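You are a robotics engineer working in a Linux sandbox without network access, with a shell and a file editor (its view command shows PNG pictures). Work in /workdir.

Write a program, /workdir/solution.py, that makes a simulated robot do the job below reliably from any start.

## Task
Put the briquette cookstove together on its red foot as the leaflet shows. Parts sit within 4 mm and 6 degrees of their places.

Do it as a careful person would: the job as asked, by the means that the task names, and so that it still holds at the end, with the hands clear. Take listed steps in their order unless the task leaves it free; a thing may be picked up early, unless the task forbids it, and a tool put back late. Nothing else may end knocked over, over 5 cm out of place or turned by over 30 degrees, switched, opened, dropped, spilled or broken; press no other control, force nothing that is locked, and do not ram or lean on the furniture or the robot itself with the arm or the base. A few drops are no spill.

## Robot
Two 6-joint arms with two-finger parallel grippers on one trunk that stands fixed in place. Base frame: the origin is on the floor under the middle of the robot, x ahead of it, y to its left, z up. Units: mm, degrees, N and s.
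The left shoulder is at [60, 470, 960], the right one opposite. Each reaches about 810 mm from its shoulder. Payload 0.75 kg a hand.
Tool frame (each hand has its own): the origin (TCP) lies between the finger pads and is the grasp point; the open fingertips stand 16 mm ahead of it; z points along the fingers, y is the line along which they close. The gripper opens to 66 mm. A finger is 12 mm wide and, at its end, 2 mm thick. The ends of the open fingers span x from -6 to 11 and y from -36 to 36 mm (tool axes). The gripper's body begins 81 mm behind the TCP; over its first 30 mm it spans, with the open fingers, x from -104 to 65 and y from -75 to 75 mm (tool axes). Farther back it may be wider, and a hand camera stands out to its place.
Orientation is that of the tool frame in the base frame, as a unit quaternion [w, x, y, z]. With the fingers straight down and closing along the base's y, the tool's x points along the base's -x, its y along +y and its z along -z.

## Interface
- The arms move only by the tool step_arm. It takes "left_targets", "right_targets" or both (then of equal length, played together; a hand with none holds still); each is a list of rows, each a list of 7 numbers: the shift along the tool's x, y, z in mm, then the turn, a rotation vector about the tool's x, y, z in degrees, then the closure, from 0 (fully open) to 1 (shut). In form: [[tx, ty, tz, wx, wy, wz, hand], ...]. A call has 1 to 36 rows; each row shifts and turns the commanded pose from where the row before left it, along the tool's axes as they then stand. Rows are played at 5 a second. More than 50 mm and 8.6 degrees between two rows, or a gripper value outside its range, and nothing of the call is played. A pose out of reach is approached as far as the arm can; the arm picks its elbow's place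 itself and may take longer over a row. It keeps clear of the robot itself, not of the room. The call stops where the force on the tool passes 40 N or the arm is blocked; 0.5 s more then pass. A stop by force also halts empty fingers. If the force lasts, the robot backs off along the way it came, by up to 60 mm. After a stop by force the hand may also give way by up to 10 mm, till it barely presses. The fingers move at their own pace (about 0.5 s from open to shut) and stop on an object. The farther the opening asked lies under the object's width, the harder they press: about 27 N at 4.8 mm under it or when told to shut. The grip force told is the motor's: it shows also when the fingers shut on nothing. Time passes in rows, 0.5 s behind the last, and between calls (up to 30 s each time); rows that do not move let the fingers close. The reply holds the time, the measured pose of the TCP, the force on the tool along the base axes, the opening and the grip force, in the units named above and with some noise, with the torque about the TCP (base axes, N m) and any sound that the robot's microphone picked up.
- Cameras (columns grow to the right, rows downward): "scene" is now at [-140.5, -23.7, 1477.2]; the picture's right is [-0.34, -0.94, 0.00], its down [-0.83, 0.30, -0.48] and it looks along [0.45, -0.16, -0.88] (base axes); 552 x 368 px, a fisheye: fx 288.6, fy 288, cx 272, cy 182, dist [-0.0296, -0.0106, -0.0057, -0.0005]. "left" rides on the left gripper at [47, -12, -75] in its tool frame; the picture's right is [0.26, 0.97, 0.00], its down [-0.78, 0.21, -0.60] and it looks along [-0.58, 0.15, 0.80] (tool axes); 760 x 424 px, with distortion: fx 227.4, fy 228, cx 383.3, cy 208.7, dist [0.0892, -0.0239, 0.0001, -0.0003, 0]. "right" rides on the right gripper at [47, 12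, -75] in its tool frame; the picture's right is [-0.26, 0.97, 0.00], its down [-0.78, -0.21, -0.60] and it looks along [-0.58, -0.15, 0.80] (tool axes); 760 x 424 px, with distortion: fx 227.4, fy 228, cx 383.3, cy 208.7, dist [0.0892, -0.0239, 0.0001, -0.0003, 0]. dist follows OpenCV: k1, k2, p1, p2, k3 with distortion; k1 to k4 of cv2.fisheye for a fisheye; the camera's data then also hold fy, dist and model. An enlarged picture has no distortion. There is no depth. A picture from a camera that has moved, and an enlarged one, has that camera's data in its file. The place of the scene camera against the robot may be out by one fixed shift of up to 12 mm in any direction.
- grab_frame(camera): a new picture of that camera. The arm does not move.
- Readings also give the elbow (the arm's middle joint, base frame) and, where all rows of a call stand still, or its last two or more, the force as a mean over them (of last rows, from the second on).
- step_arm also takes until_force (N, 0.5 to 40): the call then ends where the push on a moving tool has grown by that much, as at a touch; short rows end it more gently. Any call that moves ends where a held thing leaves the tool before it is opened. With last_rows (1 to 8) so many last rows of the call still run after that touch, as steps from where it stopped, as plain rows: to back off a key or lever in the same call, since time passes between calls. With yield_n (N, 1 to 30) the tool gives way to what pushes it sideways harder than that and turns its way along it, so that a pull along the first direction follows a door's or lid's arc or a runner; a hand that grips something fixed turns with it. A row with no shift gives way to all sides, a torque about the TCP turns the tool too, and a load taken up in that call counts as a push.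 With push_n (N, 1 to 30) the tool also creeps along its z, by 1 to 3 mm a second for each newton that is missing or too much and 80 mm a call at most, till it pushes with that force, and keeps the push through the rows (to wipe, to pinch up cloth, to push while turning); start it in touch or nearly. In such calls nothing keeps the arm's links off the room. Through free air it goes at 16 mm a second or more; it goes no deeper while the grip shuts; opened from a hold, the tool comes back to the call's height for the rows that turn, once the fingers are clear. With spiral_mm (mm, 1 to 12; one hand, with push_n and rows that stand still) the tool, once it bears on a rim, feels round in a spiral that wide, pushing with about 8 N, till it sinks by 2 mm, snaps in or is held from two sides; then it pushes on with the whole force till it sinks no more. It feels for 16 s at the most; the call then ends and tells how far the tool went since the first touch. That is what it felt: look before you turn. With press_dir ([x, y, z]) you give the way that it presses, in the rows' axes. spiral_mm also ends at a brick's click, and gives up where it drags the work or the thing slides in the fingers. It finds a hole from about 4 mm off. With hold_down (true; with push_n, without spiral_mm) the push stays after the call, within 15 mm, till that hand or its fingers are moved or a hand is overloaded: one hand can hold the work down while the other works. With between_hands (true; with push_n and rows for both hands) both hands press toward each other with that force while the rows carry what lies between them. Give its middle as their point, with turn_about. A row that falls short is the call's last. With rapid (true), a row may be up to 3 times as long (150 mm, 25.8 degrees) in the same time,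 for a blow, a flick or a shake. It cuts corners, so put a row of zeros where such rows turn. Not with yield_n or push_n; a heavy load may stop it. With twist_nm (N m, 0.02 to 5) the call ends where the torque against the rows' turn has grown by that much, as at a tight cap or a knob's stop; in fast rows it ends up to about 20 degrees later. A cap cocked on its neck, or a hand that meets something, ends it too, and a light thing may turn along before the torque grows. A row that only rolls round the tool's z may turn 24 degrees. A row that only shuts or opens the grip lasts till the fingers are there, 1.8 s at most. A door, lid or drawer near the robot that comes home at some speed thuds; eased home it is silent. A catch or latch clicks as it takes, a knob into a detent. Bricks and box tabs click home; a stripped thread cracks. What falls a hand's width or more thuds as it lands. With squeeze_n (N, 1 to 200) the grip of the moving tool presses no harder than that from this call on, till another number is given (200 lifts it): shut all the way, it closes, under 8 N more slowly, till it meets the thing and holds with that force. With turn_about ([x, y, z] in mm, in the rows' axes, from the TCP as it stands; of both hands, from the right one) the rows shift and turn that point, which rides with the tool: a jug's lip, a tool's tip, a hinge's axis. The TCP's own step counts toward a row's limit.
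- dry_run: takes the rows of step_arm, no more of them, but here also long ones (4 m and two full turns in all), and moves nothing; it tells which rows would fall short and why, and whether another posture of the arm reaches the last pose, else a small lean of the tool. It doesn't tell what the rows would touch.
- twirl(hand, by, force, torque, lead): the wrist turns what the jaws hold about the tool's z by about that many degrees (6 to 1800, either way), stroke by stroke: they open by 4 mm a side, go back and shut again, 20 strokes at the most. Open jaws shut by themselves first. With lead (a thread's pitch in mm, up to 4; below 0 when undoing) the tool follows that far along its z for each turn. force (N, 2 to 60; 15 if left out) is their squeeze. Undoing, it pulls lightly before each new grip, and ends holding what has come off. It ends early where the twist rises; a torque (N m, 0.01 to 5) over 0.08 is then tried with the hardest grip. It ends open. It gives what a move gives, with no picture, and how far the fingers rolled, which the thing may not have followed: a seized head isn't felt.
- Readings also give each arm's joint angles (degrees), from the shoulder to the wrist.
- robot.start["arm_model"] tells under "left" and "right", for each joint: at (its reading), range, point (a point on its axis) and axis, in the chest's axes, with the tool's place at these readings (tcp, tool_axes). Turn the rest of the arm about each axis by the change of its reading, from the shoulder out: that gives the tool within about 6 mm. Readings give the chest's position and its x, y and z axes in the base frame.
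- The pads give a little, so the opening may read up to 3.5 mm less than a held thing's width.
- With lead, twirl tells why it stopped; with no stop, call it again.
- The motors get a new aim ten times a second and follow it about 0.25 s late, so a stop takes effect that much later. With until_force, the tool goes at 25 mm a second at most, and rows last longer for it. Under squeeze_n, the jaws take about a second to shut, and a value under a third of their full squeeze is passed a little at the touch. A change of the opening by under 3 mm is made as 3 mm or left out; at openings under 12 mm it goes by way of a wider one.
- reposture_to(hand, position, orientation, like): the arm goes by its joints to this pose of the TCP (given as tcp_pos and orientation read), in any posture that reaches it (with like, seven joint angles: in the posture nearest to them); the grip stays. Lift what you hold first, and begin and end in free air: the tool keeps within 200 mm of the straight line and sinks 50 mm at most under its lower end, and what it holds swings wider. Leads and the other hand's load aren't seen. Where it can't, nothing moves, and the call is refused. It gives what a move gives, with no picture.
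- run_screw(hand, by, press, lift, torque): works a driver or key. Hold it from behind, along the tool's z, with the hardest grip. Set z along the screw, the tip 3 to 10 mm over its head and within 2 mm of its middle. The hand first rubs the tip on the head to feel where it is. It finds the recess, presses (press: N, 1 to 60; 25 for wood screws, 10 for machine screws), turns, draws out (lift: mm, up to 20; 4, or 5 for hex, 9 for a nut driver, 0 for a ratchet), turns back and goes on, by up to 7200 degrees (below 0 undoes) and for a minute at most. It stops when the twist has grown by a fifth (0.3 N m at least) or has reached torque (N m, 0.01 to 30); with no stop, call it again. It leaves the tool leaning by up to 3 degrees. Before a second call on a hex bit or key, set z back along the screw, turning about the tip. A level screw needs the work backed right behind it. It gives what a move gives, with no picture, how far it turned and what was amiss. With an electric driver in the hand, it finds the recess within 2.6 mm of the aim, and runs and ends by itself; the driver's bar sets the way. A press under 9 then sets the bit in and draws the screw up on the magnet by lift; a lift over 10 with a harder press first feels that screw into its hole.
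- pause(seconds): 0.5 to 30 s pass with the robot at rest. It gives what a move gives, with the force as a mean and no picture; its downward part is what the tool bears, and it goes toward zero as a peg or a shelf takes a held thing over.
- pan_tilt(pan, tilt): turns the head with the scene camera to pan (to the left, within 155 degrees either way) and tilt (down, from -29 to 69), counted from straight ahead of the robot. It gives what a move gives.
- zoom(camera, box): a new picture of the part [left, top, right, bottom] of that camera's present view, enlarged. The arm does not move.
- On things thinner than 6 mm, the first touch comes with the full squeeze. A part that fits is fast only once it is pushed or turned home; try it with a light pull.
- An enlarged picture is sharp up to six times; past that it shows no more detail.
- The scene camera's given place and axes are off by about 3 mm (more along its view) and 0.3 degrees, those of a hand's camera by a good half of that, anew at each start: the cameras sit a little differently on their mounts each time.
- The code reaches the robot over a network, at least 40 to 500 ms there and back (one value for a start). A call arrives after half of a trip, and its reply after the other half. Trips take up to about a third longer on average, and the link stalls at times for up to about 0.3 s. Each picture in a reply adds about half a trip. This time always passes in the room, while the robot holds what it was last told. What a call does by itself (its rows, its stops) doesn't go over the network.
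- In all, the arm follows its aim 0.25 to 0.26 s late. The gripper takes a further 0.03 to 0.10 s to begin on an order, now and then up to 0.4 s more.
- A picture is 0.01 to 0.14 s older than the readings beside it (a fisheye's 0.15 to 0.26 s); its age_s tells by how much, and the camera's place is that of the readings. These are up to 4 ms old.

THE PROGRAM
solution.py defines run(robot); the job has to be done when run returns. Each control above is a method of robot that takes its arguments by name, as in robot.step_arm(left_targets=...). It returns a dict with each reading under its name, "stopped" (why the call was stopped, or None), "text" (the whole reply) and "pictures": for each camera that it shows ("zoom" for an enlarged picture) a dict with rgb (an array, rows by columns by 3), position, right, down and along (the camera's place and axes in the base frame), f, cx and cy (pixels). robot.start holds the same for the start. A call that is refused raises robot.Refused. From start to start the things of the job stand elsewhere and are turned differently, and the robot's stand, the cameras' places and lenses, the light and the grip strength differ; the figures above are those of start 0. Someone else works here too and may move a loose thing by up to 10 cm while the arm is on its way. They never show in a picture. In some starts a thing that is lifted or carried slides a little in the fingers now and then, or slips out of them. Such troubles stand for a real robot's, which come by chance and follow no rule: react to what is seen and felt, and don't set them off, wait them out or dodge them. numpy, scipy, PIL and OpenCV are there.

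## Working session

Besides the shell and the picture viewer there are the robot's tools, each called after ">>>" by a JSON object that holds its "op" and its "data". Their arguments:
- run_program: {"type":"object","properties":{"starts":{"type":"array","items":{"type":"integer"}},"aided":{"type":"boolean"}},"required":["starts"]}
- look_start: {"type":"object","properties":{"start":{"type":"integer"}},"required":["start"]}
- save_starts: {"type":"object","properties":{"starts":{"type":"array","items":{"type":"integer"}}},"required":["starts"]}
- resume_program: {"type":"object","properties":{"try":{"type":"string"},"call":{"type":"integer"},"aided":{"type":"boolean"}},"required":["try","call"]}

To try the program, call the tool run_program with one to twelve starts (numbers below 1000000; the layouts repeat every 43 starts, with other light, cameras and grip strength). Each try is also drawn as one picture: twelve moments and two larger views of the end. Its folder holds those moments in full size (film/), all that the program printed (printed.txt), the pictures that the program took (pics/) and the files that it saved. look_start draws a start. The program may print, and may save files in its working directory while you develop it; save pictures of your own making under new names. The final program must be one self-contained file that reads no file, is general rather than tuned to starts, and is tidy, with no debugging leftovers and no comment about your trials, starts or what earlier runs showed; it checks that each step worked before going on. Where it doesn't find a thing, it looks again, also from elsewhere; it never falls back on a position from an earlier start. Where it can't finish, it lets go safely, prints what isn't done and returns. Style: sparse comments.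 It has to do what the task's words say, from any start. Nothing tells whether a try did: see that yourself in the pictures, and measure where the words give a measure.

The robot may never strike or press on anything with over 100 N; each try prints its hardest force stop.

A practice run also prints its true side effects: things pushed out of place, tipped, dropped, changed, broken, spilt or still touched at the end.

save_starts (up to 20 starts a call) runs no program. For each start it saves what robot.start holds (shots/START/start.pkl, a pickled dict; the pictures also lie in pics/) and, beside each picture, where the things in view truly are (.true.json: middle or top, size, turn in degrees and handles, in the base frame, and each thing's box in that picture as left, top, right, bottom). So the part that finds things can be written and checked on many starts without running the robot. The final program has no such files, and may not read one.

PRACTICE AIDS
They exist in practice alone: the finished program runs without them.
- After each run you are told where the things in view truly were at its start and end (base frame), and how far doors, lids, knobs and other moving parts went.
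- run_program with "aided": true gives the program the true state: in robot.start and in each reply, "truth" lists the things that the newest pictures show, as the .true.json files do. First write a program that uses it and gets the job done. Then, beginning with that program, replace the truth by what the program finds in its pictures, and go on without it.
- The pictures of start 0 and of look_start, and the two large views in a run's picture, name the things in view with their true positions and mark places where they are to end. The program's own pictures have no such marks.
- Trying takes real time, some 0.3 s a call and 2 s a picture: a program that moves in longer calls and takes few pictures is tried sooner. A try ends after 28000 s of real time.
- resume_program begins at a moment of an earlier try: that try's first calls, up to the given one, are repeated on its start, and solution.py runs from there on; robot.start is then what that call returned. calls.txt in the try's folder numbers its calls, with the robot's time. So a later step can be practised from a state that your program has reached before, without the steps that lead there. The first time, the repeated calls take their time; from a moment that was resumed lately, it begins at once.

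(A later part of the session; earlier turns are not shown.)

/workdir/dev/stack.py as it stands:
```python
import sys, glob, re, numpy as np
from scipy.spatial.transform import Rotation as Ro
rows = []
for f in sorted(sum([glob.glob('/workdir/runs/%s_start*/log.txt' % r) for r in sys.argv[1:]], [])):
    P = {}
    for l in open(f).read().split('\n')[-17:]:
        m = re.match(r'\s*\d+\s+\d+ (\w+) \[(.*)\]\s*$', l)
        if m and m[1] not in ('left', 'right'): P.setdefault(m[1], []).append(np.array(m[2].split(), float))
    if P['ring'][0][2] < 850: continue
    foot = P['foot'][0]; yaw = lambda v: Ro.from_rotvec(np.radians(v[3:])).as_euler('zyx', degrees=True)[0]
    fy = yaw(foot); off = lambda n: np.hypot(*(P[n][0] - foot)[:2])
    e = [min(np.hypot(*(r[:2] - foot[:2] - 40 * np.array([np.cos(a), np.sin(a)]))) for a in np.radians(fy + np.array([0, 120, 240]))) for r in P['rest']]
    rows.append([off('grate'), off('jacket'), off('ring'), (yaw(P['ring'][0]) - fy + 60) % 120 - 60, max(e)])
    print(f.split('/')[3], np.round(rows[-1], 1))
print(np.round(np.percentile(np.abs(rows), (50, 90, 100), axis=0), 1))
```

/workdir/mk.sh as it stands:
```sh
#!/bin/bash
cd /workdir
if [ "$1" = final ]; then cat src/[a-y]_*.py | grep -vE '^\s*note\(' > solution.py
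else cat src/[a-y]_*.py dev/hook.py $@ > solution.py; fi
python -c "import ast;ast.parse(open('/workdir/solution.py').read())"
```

```bash
cd /workdir && export OMP_NUM_THREADS=1 OPENBLAS_NUM_THREADS=1 && python dev/stack.py 039; grep -h "released ring" runs/039_start*/log.txt | cut -c1-80; grep -n "TROUBLE\|find " runs/039_start81/log.txt | cut -c1-170; diff -r src bak/src_039 && echo same
```

```text
039_start36 [0.4 0.5 0.9 0.6 1.5]
039_start37 [0.3 0.9 2.  0.  2.1]
039_start73 [ 0.2  1.1  2.  -0.3  2.5]
039_start74 [0.4 1.  1.7 0.4 1.8]
039_start75 [ 0.7  1.1  2.  -0.3  2.6]
039_start76 [0.9 1.2 1.8 0.3 2.2]
039_start77 [0.3 1.1 1.9 0.  2.2]
039_start78 [ 0.3  0.9  1.6 -0.1  1.8]
039_start79 [ 0.4  0.4  0.6 -0.2  0.8]
039_start80 [0.3 1.1 1.8 0.3 1.9]
039_start81 [0.1 0.7 1.4 0.5 1.9]
039_start82 [0.3 0.9 1.8 0.6 2.5]
[[0.3 1.  1.8 0.3 2. ]
 [0.6 1.1 2.  0.6 2.5]
 [0.9 1.2 2.  0.6 2.6]]
458  709 released ring [ 0.3 -0.7  0.  -0.2  0.3  0.3] 0.96
591  909 released ring [ 0.8 -0.4  0.   0.  -0.   0.5] 0.95
439  617 released ring [-0.7 -0.1  0.2  0.2  0.4  0.1] 0.97
573  811 released ring [-0.5 -0.1  0.   0.2  0.1  0.1] 0.96
439  702 released ring [-0.6 -0.1 -0.1 -0.1  0.   0.2] 0.95
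583  942 released ring [-0.8  0.2 -0.1 -0.  -0.1 -0.4] 0.95
468  670 released ring [-0.2 -0.3  0.   0.1  0.   0.3] 0.97
608  870 released ring [ 0.1 -0.8 -0.   0.2 -0.   0.6] 0.94
432  842 released ring [ 0.1  0.2 -0.2  0.2 -0.1 -0.1] 0.92
562 1110 released ring [ 0.9 -0.2 -0.1  0.2  0.1 -0.3] 0.97
449  804 released ring [ 0.5 -0.4 -0.2  0.3  0.1  0. ] 0.95
579 1055 released ring [ 0.9 -0.5 -0.4  0.2  0.2  0.3] 0.94
447  617 released ring [ 0.5  0.2  0.  -0.  -0.  -0.3] 0.95
585  813 released ring [ 0.4 -0.5 -0.2 -0.  -0.1 -0.1] 0.97
458  798 released ring [-0.4 -0.4  0.1  0.1  0.   0.5] 0.94
598 1022 released ring [-0.7 -0.9 -0.2 -0.1 -0.  -0.2] 0.96
429  611 released ring [-0.2  0.7 -0.3 -0.4 -0.1  0.1] 0.96
559  810 released ring [-0.1  0.8 -0.2 -0.1 -0.2 -0.2] 0.95
429  656 released ring [-0.6  0.5 -0.1  0.2  0.1 -0. ] 0.97
558  870 released ring [-0.2  0.5  0.   0.1  0.   0.3] 0.97
508  797 released ring [ 0.3 -0.5 -0.2  0.1 -0.   0.1] 0.93
642 1024 released ring [ 0.6 -0.6 -0.2  0.   0.1  0.4] 0.96
501  928 released ring [-0.1 -0.5  0.   0.2 -0.2  0.4] 0.92
635 1169 released ring [-0.1 -0.8 -0.2  0.1  0.   0.5] 0.97
3: 10   13 find foot [592.9  23.  756. ] 0.0 0.96 0.0 291.0 0.88
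4: 11   13 find grate [399.8  88.  749. ] 0.0 0.99 0.0 161.0 0.91
5: 12   13 find ring [ 620.5 -484.5  755.5] 0.0 0.93 0.0 138.2 0.82
6: 13   13 find block [480.8 329.9 753. ] 0.0 0.99 0.0 109.0 0.97
7: 14   13 find holder [ 384.6 -257.9  751. ] 0.0 0.99 0.0 104.0 0.93
8: 15   13 find liner [594.4 236.  776. ] 0.0 0.99 0.0 164.0 0.97
9: 16   13 find jacket [ 505.2 -168.2  790. ] 0.0 0.89 0.0 286.0 0.7
10: 17   13 find cup [402.1 534.6 751. ] 0.0 0.9 0.0 263.0 0.79
116:220  325 TROUBLE the grate has been moved 
141:272  406 TROUBLE the grate has been moved 
same
```

View /workdir/runs/039_start36/film.png

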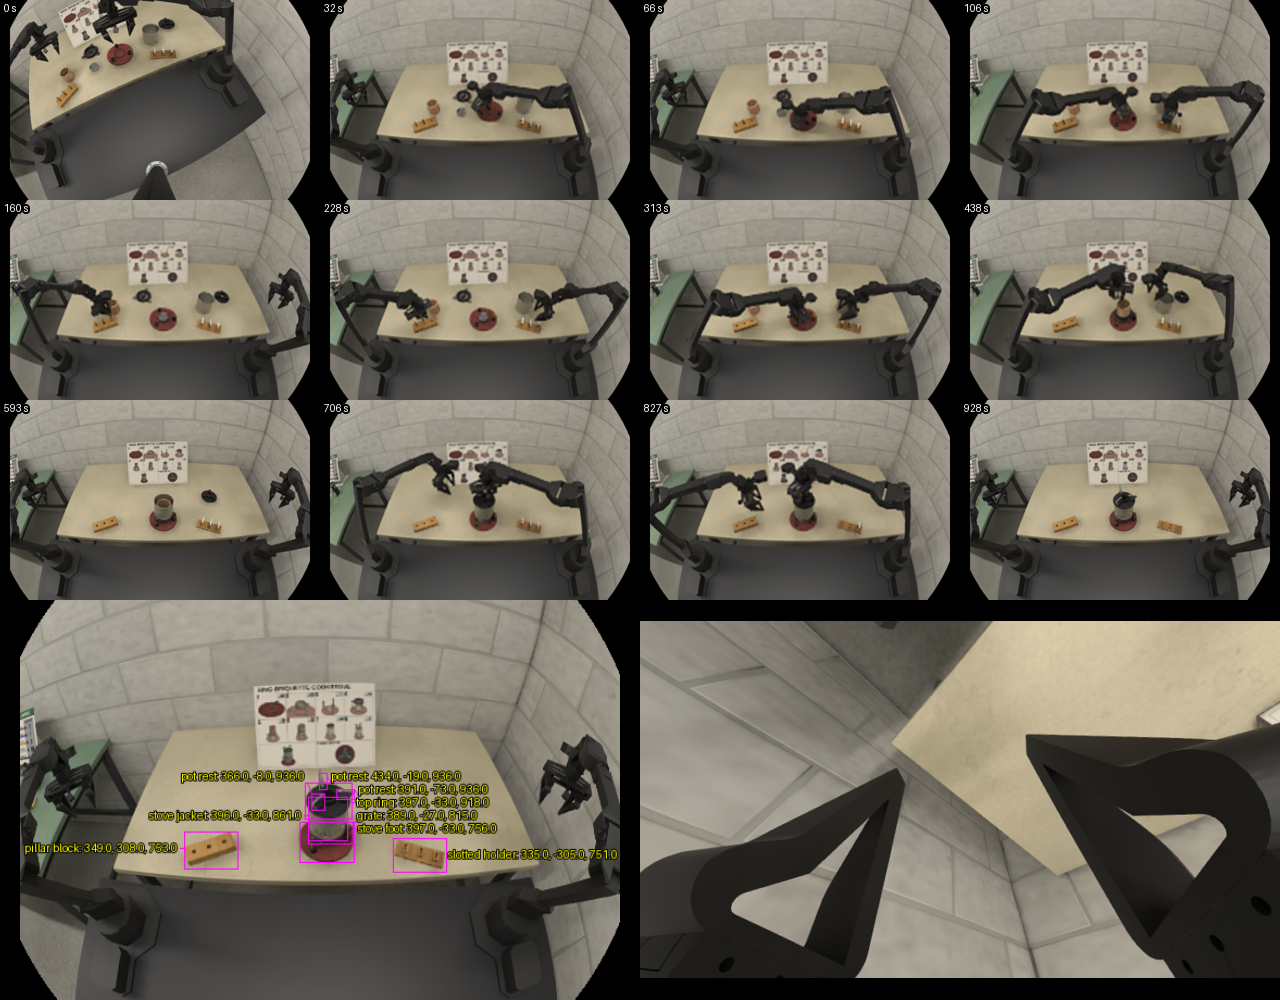

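```bash
cd /workdir && ./mk.sh final && python dev/unused.py; wc -l solution.py; grep -nE "note\(|traceback|open\(|pickle|truth|TODO|time\.|print\(" solution.py; grep -n "#" solution.py | cut -c1-170; awk 'length>135' solution.py | wc -l; sed -n 110,116p runs/039_start81/log.txt | cut -c1-170; sed -n 116,124p runs/039_start81/log.txt | cut -c1-170
```

```text
unused top ['run']
Shape unused methods []
Node unused methods []
Belief unused methods []
View unused methods []
Trace unused methods []
Fit unused methods []
TableMap unused methods []
Trouble unused methods []
Unseen unused methods []
Arm unused methods []
Bench unused methods []
Fitter unused methods []
Job unused methods []
unused attrs set()
2076 solution.py
2035:                print('Setback at the %s: %s.' % (step, error))
2073:        print('The stove is assembled.')
2075:        print('Stopped: %s. Not done: %s.' % (error, ', '.join(job.steps_left())))
20:# ---------------------------------------------------------------- geometry
105:# ---------------------------------------------------------------- shapes of the parts
108:# Brightness, red over green and green over blue of each material, as logarithms against the table's.
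316:# ---------------------------------------------------------------- pictures and pose fitting
493:        # Beside the table, and in the shadow under a rim, the background may be as dark as the part.
705:# ---------------------------------------------------------------- finding things on the table
779:# ---------------------------------------------------------------- the arms
1017:# ---------------------------------------------------------------- the workbench: seeing and travelling
1019:# Of each thing: the radius and height of its blot when it is loose on the table, and the turn after which it looks the same.
1022:# In the leaflet's order: what each part rests on, and how far from its axis and how high.
1025:# The slender parts stand in a rack, at this height; out of it they lie flat.
1134:    # ------------------------------------------------------------ pictures
1224:    # ------------------------------------------------------------ the survey
1388:    # ------------------------------------------------------------ travelling
1477:# ---------------------------------------------------------------- handling the parts
1479:# A grip: how far off the part's axis, the width gripped, the opening to come with, the heights that the pads span,
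1480:# the headings worth trying, how much less it is liked than the part's best, and how far it is shifted along the heading.
1497:# Of each part: how far above its seat it meets the rim, how far above it is carried in, and the turn that leaves it the same.
1530:    # ------------------------------------------------------------ choosing grips
1582:    # ------------------------------------------------------------ taking hold and letting go
1660:    # ------------------------------------------------------------ putting a part on its seat
1753:    # ------------------------------------------------------------ putting a part aside
1816:# ---------------------------------------------------------------- the job
1838:    # ------------------------------------------------------------ the foot has to stand where both arms can work
1929:    # ------------------------------------------------------------ the steps of the leaflet
0
210  318    down [-0.  -0.7  0.1] [-12.5  16.    4.4]
212  318    look045 pillar+foot [6.2, 6.5] |l 0.90/69 d0.2,0.3|r 1.00/48 d0.7,0.3|l 1.00/32 d0.3,0.3|r 0.92/128 d0.5,0.1 all 0.93 m0.93 firm 0.88 0.86
212  318 align [0.2 0.1 0. ] 0.42
217  325    look046 pillar [2.5, 2.0] |l 0.99/79 d0.6,0.4|r 0.99/74 d0.1,0.2 all 0.92 m0.95 firm 0.93
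217  325    look047 pillar [4.5, 4.3] |l 0.99/80 d0.6,0.8|r 0.99/74 d0.3,0.7 all 0.92 m0.95 firm 0.93
217  325 released pillar [ 0.1 -0.1  0.  -0.2  0.  -0.2] 0.95
220  325 TROUBLE the grate has been moved 
220  325 TROUBLE the grate has been moved 
229  341 plan left pillar 0.12 width 12 low 30 tilt 9.0
231  350    look048 pillar [5.8] |l 0.95/62 d1.6,0.4 all 0.98 m0.97 firm 0.83
234  353    look049 pillar [1.9] |l 1.00/64 d0.4,0.0 all 0.99 m1.00 firm 1.00
239  361 at grip [ 0.3 -0.2  0.3]
242  365    look050 pillar [6.1] |l 0.94/96 d0.7,0.2 all 0.97 m0.96 firm 0.85
242  365 held [ 0.4 -0.1  0.5  0.  -0.2  0. ] 10.7
246  379    look051 pillar+foot [2.3, 4.7] |l 0.96/96 d0.3,0.1|r 1.00/77 d1.1,0.3|l 0.92/141 d1.3,0.2|r 0.89/174 d1.6,0.2 all 0.91 m0.91 firm 0.94 0.84
246  379 align [ 2.3  2.2 44.3] 1.0
```

```bash
cd /workdir && sed -n 84,400p src/c_vision.py; cat src/d_table.py
```

```text
def camera_pose(pic):
    u, _, v = np.linalg.svd(np.c_[pic['right'], pic['down'], pic['along']])
    return pose(u @ v, pic['position'])


class View:
    """A picture and the frame of the camera that took it."""

    def __init__(self, pic, camera):
        self.pic, self.camera, self.f = pic, camera, pic['f']
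        self.size = np.array(pic['rgb'].shape[1::-1])
        c = np.log(cv2.GaussianBlur(pic['rgb'].astype(np.float32), (0, 0), 0.7) + 14)
        self.tint = np.dstack([c.mean(2), c[..., 0] - c[..., 1], c[..., 1] - c[..., 2]]) * np.float32(CHANNELS)
        self.blurs = {}

    def blurred(self, blur):
        """The colours, and the way that the edges run (as doubled angles), both spread by so many pixels."""
        if blur not in self.blurs:
            g = cv2.Sobel(self.tint, -1, 1, 0) / 4 + 1j * cv2.Sobel(self.tint, -1, 0, 1) / 4
            size = norm(g) + 1e-6
            ways = (g * g).sum(2) * np.tanh(size / 0.15) / size ** 2
            images = self.tint, np.dstack([ways.real, ways.imag])
            self.blurs[blur] = [cv2.GaussianBlur(image, (0, 0), 0.7 * blur) for image in images]
        return self.blurs[blur]

    def pixels(self, X):
        pic = self.pic
        z = np.maximum(X[..., 2], 1e-3)
        a, b = X[..., 0] / z, X[..., 1] / z
        if pic.get('model') == 'fisheye':
            r = np.hypot(a, b) + 1e-9
            t = np.arctan(r)
            g = t * np.polyval([*pic['dist'][::-1], 1], t * t) / r
            a, b = a * g, b * g
        elif 'dist' in pic:
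            k1, k2, p1, p2, k3 = pic['dist']
            r2 = np.minimum(a * a + b * b, 3.6)
            g = 1 + k1 * r2 + k2 * r2 ** 2 + k3 * r2 ** 3
            a, b = a * g + 2 * p1 * a * b + p2 * (r2 + 2 * a * a), b * g + p1 * (r2 + 2 * b * b) + 2 * p2 * a * b
        return np.stack([pic['cx'] + self.f * a, pic['cy'] + pic.get('fy', self.f) * b], -1)

    def project(self, P):
        return self.pixels(apply(inv(self.camera.world()), P))

    def inside(self, uv, border=3):
        return ((uv > border) & (uv < self.size - 1 - border)).all(-1)

    def sample(self, uv, image=None):
        uv = uv.astype(np.float32)
        return cv2.remap(self.tint if image is None else image, uv[..., 0], uv[..., 1], cv2.INTER_LINEAR,
                         borderMode=cv2.BORDER_REPLICATE)


def first_hit(bodies, eye, rays, swell):
    best, what, who = np.full(len(rays), np.inf), np.zeros(len(rays), int), np.full(len(rays), None)
    for body in bodies:
        T = inv(body.world())
        o, d = apply(T, eye), rays @ T[:3, :3].T
        to = body.shape.centre - o
        near = np.flatnonzero(to @ to - np.maximum(d @ to, 0) ** 2 < (body.shape.radius + body.shape.margin + 1) ** 2)
        if len(near):
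            t, material = body.shape.cast(o, d[near], swell)
            nearer = t < best[near]
            best[near[nearer]], what[near[nearer]], who[near[nearer]] = t[nearer], material[nearer], body
    return best, what, who


class Trace:
    """The edge points of one body that a view should show, with the change of colour expected across each."""

    def __init__(self, view, body, others, count=260):
        self.view, self.body = view, body
        W, C, shape = body.world(), view.camera.world(), body.shape
        eye = C[:3, 3]
        self.scale = view.f / max(apply(inv(C), apply(W, shape.centre))[2], 0.5 * norm(apply(W, shape.centre) - eye))
        P, D = shape.edges(apply(inv(W), eye), max(3.0 / self.scale, shape.radius * 12 / count))
        X, along = apply(W, P), D @ W[:3, :3].T
        rays, depth = unit(X - eye), norm(X - eye)
        across = np.cross(rays, along)
        keep = view.inside(view.project(X)) & (rays @ C[:3, 2] > 0.4) & (norm(across) > 0.25)
        P, D, X, rays, depth, across = (a[keep] for a in (P, D, X, rays, depth, unit(across)))
        keep = first_hit(others, eye, rays, -0.35)[0] > depth - 0.5
        P, D, X, rays, depth, across = (a[keep] for a in (P, D, X, rays, depth, across))
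        step = across * max(0.9, 1.2 / self.scale)
        sides = [first_hit(others, eye, unit(X + s * step - eye), 0.0) for s in (1, -1)]
        keep = np.all([(t > depth - np.where(who == body, 24, 7)) & (m != ROBOT) for t, m, who in sides], 0)
        ma, mb = sides[0][1], sides[1][1]
        self.P, self.D, self.across = P[keep], D[keep], (across @ W[:3, :3])[keep]
        ma, mb = ma[keep], mb[keep]
        change = (TINT[ma] - TINT[mb]) * CHANNELS
        shaded = (np.minimum(ma, mb) == BARE) & (norm(self.P[:, :2]) < shape.bore + 0.5)
        self.signed = (norm(change) > 0.3) & ((ma != STEEL) & (mb != STEEL) | (norm(change) > 0.9)) & ~shaded
        self.change = unit(change)
        self.outline = (ma != mb) | (shape.material == STEEL)
        # Beside the table, and in the shadow under a rim, the background may be as dark as the part.
        ground = eye + rays[keep] * (TABLE - eye[2]) / np.minimum(rays[keep, 2:], -1e-3)
        shadow = shape.distance(apply(inv(W), ground + 10 * UP)) < -0.5
        murky = (ma + mb == BARE + BLACK) & ((ground[:, 0] < 390) | (np.abs(ground[:, 1]) > 750) | shadow)
        self.owed = np.where(murky, 0.3, 1.0)
        self.place()

    def place(self):
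        T = inv(self.view.camera.world()) @ self.body.world()
        self.X = apply(T, self.P)
        self.uv = self.view.pixels(self.X)
        self.t = unit(self.view.pixels(apply(T, self.P + 0.2 * self.D)) - self.uv)
        n = self.t[:, ::-1] * (1, -1)
        side = self.view.pixels(apply(T, self.P + 0.2 * self.across)) - self.uv
        self.n = n * np.where((n * side).sum(1) < 0, -1, 1)[:, None]

    def jacobian(self):
        """How each point moves in the picture as the body shifts and turns."""
        R = self.view.camera.world()[:3, :3].T @ self.body.world()[:3, :3]
        slope = np.stack([self.view.pixels(self.X + 0.1 * e) - self.uv for e in R.T], 2) * 10
        return np.concatenate([slope, np.radians(np.cross(self.P[:, None], slope))], 2)

    def agreement(self, uv, blur):
        """For each of several placings of the points, how much of an edge the blurred picture has there."""
        tint, ways = self.view.blurred(blur)
        d, (x, y) = self.n[:, None] * 1.2 * blur, self.n.T
        signed = np.einsum('nkc,nc->nk', self.view.sample(uv + d, tint) - self.view.sample(uv - d, tint), self.change) / 0.3
        either = np.einsum('nkc,cn->nk', self.view.sample(uv, ways), [x * x - y * y, 2 * x * y]) * (0.5 + 0.6 * blur)
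        return np.where(self.outline, 1.0, 0.4) @ np.tanh(np.where(self.signed[:, None], signed, either))

    def match(self, reach):
        """Finds the picture's edge along each normal, within reach pixels."""
        self.place()
        n = int(np.ceil(reach)) + 2
        s = np.arange(-n, n + 1.0)
        uv = self.uv[:, None] + s[:, None] * self.n[:, None]
        profile = sum(self.view.sample(uv + k * self.t[:, None]) for k in (-1.5, 0, 1.5)) / 3
        g = profile[:, 2:] - profile[:, :-2]
        r = np.where(self.signed[:, None], np.einsum('nkc,nc->nk', g, self.change), norm(g))
        a, b, c, s = r[:, :-2], r[:, 1:-1], r[:, 2:], s[2:-2]
        worth = np.where((b >= a) & (b > c), np.sqrt(np.clip(b, 0, 0.6)), 0) * np.exp(-0.7 * (s / reach) ** 2)
        k = worth.argmax(1)
        i = np.arange(len(k))
        a, b, c = a[i, k], b[i, k], c[i, k]
        self.offset = s[k] + np.clip((a - c) / (2 * np.minimum(a - 2 * b + c, -1e-6)), -0.5, 0.5)
        self.strength = np.clip((b - 0.03) / 0.12, 0, 1) * (worth[i, k] > 0)
        self.found = self.uv + self.offset[:, None] * self.n

    def detail(self):
        """For each point, how clear an edge lies right on it."""
        close = max(1.5, 0.6 * self.scale)
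        self.match(close)
        return self.strength * (np.abs(self.offset) < close)

    def confirmed(self, tolerance):
        """Which of the points have an edge close by."""
        close = max(1.2, tolerance * self.scale)
        self.match(close)
        return (np.abs(self.offset) < close) & (self.strength > 0.15)

    def leverage(self):
        """How far each point moves across its edge as the body shifts and turns."""
        return np.einsum('nik,ni->nk', self.jacobian(), self.n)


def traces_of(views, bodies, others, count=260):
    traces = []
    for view in views:
        C = view.camera.world()
        for body in bodies:
            X = apply(inv(C) @ body.world(), body.shape.centre)
            slack = view.f * body.shape.radius / max(X[2], 1)
            if X[2] > 10 and view.inside(view.pixels(X), -slack):
                traces.append(Trace(view, body, others, count))
    return [t for t in traces if len(t.P) >= 4]


GOOD = 0.85
DICE = np.random.default_rng(0)


class Fit:
    """Moves what is believed, as far as its covariance allows, until the bodies' edges lie on those in the views."""

    def __init__(self, belief, views, bodies, others):
        self.belief, self.views, self.bodies, self.others = belief, views, bodies, others
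        size, axes = np.linalg.eigh(belief.cov)
        self.root = axes[:, size > 1e-8] * np.sqrt(size[size > 1e-8])
        self.before = belief.state()
        self.x = np.zeros(self.root.shape[1])
        self.H = np.eye(len(self.x))
        self.traces, self.rivals, self.merit = [], [], 1.0

    def undo(self):
        self.after = self.belief.state()
        self.belief.restore(self.before)
        return self

    def adopt(self):
        """Takes the fit over; the poorer it is, the more of the former doubt stays."""
        kept = np.clip((GOOD - self.merit) / 0.25, 0, 1) ** 2
        self.belief.restore(self.after)
        self.belief.cov = kept * self.before[0] + (1 - kept) * self.root @ np.linalg.solve(self.H, self.root.T)
        return self

    def move(self, dx):
        self.x = self.x + dx
        self.belief.nudge(self.root @ dx)
        return self

    def trace(self, count):
        self.traces = traces_of(self.views, self.bodies, self.others, count)
        for t in self.traces:
            t.G = self.belief.between(t.body, t.view.camera) @ self.root

    def step(self, reach):
        H, g = np.eye(len(self.x)), -self.x
        for t in self.traces:
            t.place()
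            r = ((t.found - t.uv) * t.n).sum(1)
            gate = max(0.7 + reach / 3, 0.7 * reach * t.scale)
            noise = np.hypot(0.5, 0.25 * t.scale) * np.sqrt(1 + len(r) / 40)
            w = t.strength * np.where(t.outline, 1, 0.5) / (1 + (r / gate) ** 2) ** 2 / noise ** 2
            J = t.leverage()
            known = J.T @ (J * w[:, None])
            damp = t.G.T @ np.linalg.inv(np.eye(6) + known * 0.12 ** 2)
            H, g = H + damp @ known @ t.G, g + damp @ J.T @ (w * r)
        self.H = H
        self.move(np.linalg.solve(H, g))

    def search(self, tries=2500, within=np.inf):
        """A search from blurred to sharp over what is believed possible, or within so many mm. Notes the runners-up."""
        self.trace(90)
        if not self.traces:
            return self
        Js = [t.jacobian() @ t.G for t in self.traces]
        count = sum(len(J) for J in Js)
        size, axes = np.linalg.eigh(sum(np.einsum('nik,nil->kl', J, J) / t.scale ** 2 for t, J in zip(self.traces, Js)) / count)
        axes = (axes / np.sqrt(1 + size / within ** 2))[:, size > min(0.1, 0.1 * size.max())]
        Js = [J @ axes for J in Js]
        swing = {v: np.sqrt(np.concatenate([(J ** 2).sum((1, 2)) for t, J in zip(self.traces, Js) if t.view is v]).mean())
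                 for v in {t.view for t in self.traces}}
        x = DICE.normal(size=(tries, axes.shape[1])) * 1.3
        x[0] = 0
        for level in (0.16, 0.11, 0.075, 0.05, 0.03):
            score, H = 0, np.eye(x.shape[1])
            for t, J in zip(self.traces, Js):
                blur = max(1, round(level * swing[t.view]))
                score = score + t.agreement((t.uv[..., None] + J @ x.T).transpose(0, 2, 1), blur) / count
                H += np.einsum('nik,nil->kl', J, J) * 3 / (count * blur ** 2)
            x, best = x[np.argsort(0.003 * ((self.x + x @ axes.T) ** 2).sum(1) - score)], []
            while len(x) and len(best) < tries // 60:
                best.append(x[0])
                x = x[((x - x[0]) @ H * (x - x[0])).sum(1) > 3]
            x = np.repeat(best, 24, 0)
            x = np.vstack([best, x + DICE.multivariate_normal(0 * x[0], np.linalg.inv(H), len(x))])
        self.rivals = [self.x + axes @ x for x in best[1:4]]
        return self.move(axes @ best[0])

    def refine(self, reaches=(4, 2.5, 1.5, 1)):
        """Reaches are in mm at the body."""
        for reach in reaches:
            self.trace(260)
            for _ in range(2):
                for t in self.traces:
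                    t.match(max(1.6 + reach / 2, reach * t.scale))
                self.step(reach)
                self.step(reach)
        return self

    def support(self, body=None, tolerance=0.9, view=None):
        """The share of the outline that the pictures confirm, and the number of points behind it."""
        good = count = 0
        for t in self.traces:
            if body in (None, t.body) and view in (None, t.view):
                seen = t.confirmed(tolerance)
                good, count = good + (seen & t.outline).sum(), count + np.maximum(seen, t.owed)[t.outline].sum()
        return good / max(count, 1), count

    def firmness(self, body):
        """The same share for that motion of the body which the pictures rule out the least."""
        sure = told = np.diag(np.repeat([1, np.radians(body.shape.radius) ** 2], 3))
        for t in self.traces:
            if t.body is body:
                good = t.confirmed(0.9)
                J = t.leverage() * (np.where(t.outline, 1, 0.5) * np.maximum(good, t.owed) ** 0.5)[:, None] / t.scale
                sure, told = sure + J[good].T @ J[good], told + J.T @ J
        return eigh(sure, told)[0][0]

    def rating(self, body):
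        return self.support(body)[0] - 0.8 * max(0.6 - self.firmness(body), 0)

    def judge(self, focus):
        """Rates the fit by how well the bodies in focus are seen, and sets it aside."""
        shares = {body: [self.support(body, view=view) for view in self.views] for body in focus}
        self.missed = [body for body in focus if not self.confirms(body) or any(s < 0.3 and n > 40 for s, n in shares[body])]
        self.merit = (min(map(self.rating, focus)) + self.support()[0]) / 2 - 0.2 * bool(self.missed)
        return self.undo()

    def confirms(self, body):
        share, count = self.support(body)
        return share > 0.55 and count >= 10

    def refutes(self, body, tolerance=0.9):
        share, count = self.support(body, tolerance)
        return share < 0.45 and count >= 20


def better(fit, rival, margin=0.03):
    return rival if rival.merit > fit.merit + margin else fit


# ---------------------------------------------------------------- finding things on the table

class TableMap:
    """A picture laid flat on the table, as differences from the bare table's colour."""
    CELL = 4.0

    def __init__(self, view, solids):
        self.view, self.eye = view, view.camera.world()[:3, 3]
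        self.xy = np.stack(np.meshgrid(np.arange(160, 860, self.CELL), np.arange(-760, 760, self.CELL), indexing='ij'), -1)
        x, y = self.xy.transpose(2, 0, 1)
        tint, seen = self.layer(0, solids)
        middle = seen & (x > 380) & (x < 720) & (np.abs(y) < 560)
        terms = np.stack([(x / 500) ** i * (y / 500) ** j for i in range(3) for j in range(3 - i)], -1)
        self.bare = np.median(tint[middle], 0)
        for limit in (0.25, 0.15, 0.1):
            clean = middle & (norm(tint - self.bare) < limit)
            self.bare = terms @ np.linalg.lstsq(terms[clean], tint[clean], rcond=None)[0]
        self.clear = norm(tint - self.bare) < 0.25
        self.edge = x[(self.clear[:, np.abs(y[0]) < 450].mean(1) > 0.5).argmax(), 0] + 8

    def is_bare(self, spot, radius):
        return self.clear[norm(self.xy - spot) < radius].mean() > 0.9

    def find_leaflet(self):
        """It stands at the back of the table, and the arms have to keep off it."""
        belief, view = Belief(), View(self.view.pic, Node('scene', self.view.camera.world()))
        leaflet = belief.add(Node('leaflet', flat(self.edge + 445, 0, TABLE), None, make_leaflet()), (30, 100, 0, 0, 0, 8))
        Fit(belief, [view], [leaflet], [leaflet]).search().refine((12, 6, 3))
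        return Node('leaflet', leaflet.T, None, leaflet.shape)

    def layer(self, height, solids):
        """The colours at that height over the table, and where no known solid is in the line of sight."""
        P = np.dstack([self.xy, np.full(self.xy.shape[:2], TABLE + height)])
        uv, free = self.view.project(P), np.isinf(first_hit(solids, self.eye, unit(P - self.eye).reshape(-1, 3), 3.0)[0])
        return self.view.sample(uv), self.view.inside(uv) & free.reshape(P.shape[:2])

    def peaks(self, score, radius, count):
        for _ in range(count):
            cell = np.unravel_index(score.argmax(), score.shape)
            score[norm(self.xy - self.xy[cell]) < max(radius, 30)] = -np.inf
            yield cell

    def spots(self, material, radius, height, solids, edge):
        """The likeliest places on the bare table of a thing of that colour and size."""
        tint, seen = self.layer(height, solids)
        change = ((tint - self.bare) * (seen & (self.xy[..., 0] > edge))[..., None]).astype(np.float32)
        differs = np.minimum(norm(change) / 0.3, 1)
        n = int(radius / self.CELL) + 6
        r = np.hypot(*np.mgrid[-n:n + 1, -n:n + 1]) * self.CELL
        disc, rim = r <= radius, (r > radius + 8) & (r < radius + 22)
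        colour = cv2.filter2D(change, -1, disc / disc.sum())
        score = cv2.filter2D(differs, -1, disc / disc.sum() - 0.6 * rim / rim.sum())
        wanted = TINT[material] * CHANNELS
        score -= 0.3 * norm(colour - wanted) / norm(wanted).clip(0.7)
        return [self.xy[cell] for cell in self.peaks(score, radius, 8)]

    def glimpses(self, material, radius, solids, edge, near):
        """Points of the table or the solids whose colour tends to that material's, the nearer the likelier."""
        P = np.dstack([self.xy, np.full(self.xy.shape[:2], TABLE)])
        rays, (tint, seen) = unit(P - self.eye), self.layer(0, [])
        depth, ground = (a.reshape(seen.shape) for a in first_hit(solids, self.eye, rays.reshape(-1, 3), 1.0)[:2])
        points, score = self.eye + rays * np.minimum(depth, norm(P - self.eye))[..., None], np.zeros(seen.shape)
        for under in set(ground[seen]) - {ROBOT}:
            cells = seen & (ground == under) & (points[..., 0] > edge)
            cells &= cv2.erode(np.uint8(ground == under), None) > 0
            if cells.any():
                change = (tint - self.bare)[cells]
                own = np.median(change, 0)
                change, way = (change - own) * (0.3, 1, 1), unit((TINT[material] * CHANNELS - own) * (0.3, 1, 1))
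                score[cells] = np.clip(change @ way / 0.2, 0, 1) * (unit(change) @ way) ** 2
        score = cv2.GaussianBlur(score, (0, 0), 0.6 * radius / self.CELL) * np.exp(-norm(points[..., :2] - near) / 100)
        return [points[cell] for cell in self.peaks(score, radius, 5)]
```

```bash
cd /workdir && cp solution.py bak/final_040.py && md5sum solution.py
```

```text
7586912d1595d5fc7cc559ae56e8c761  solution.py
```

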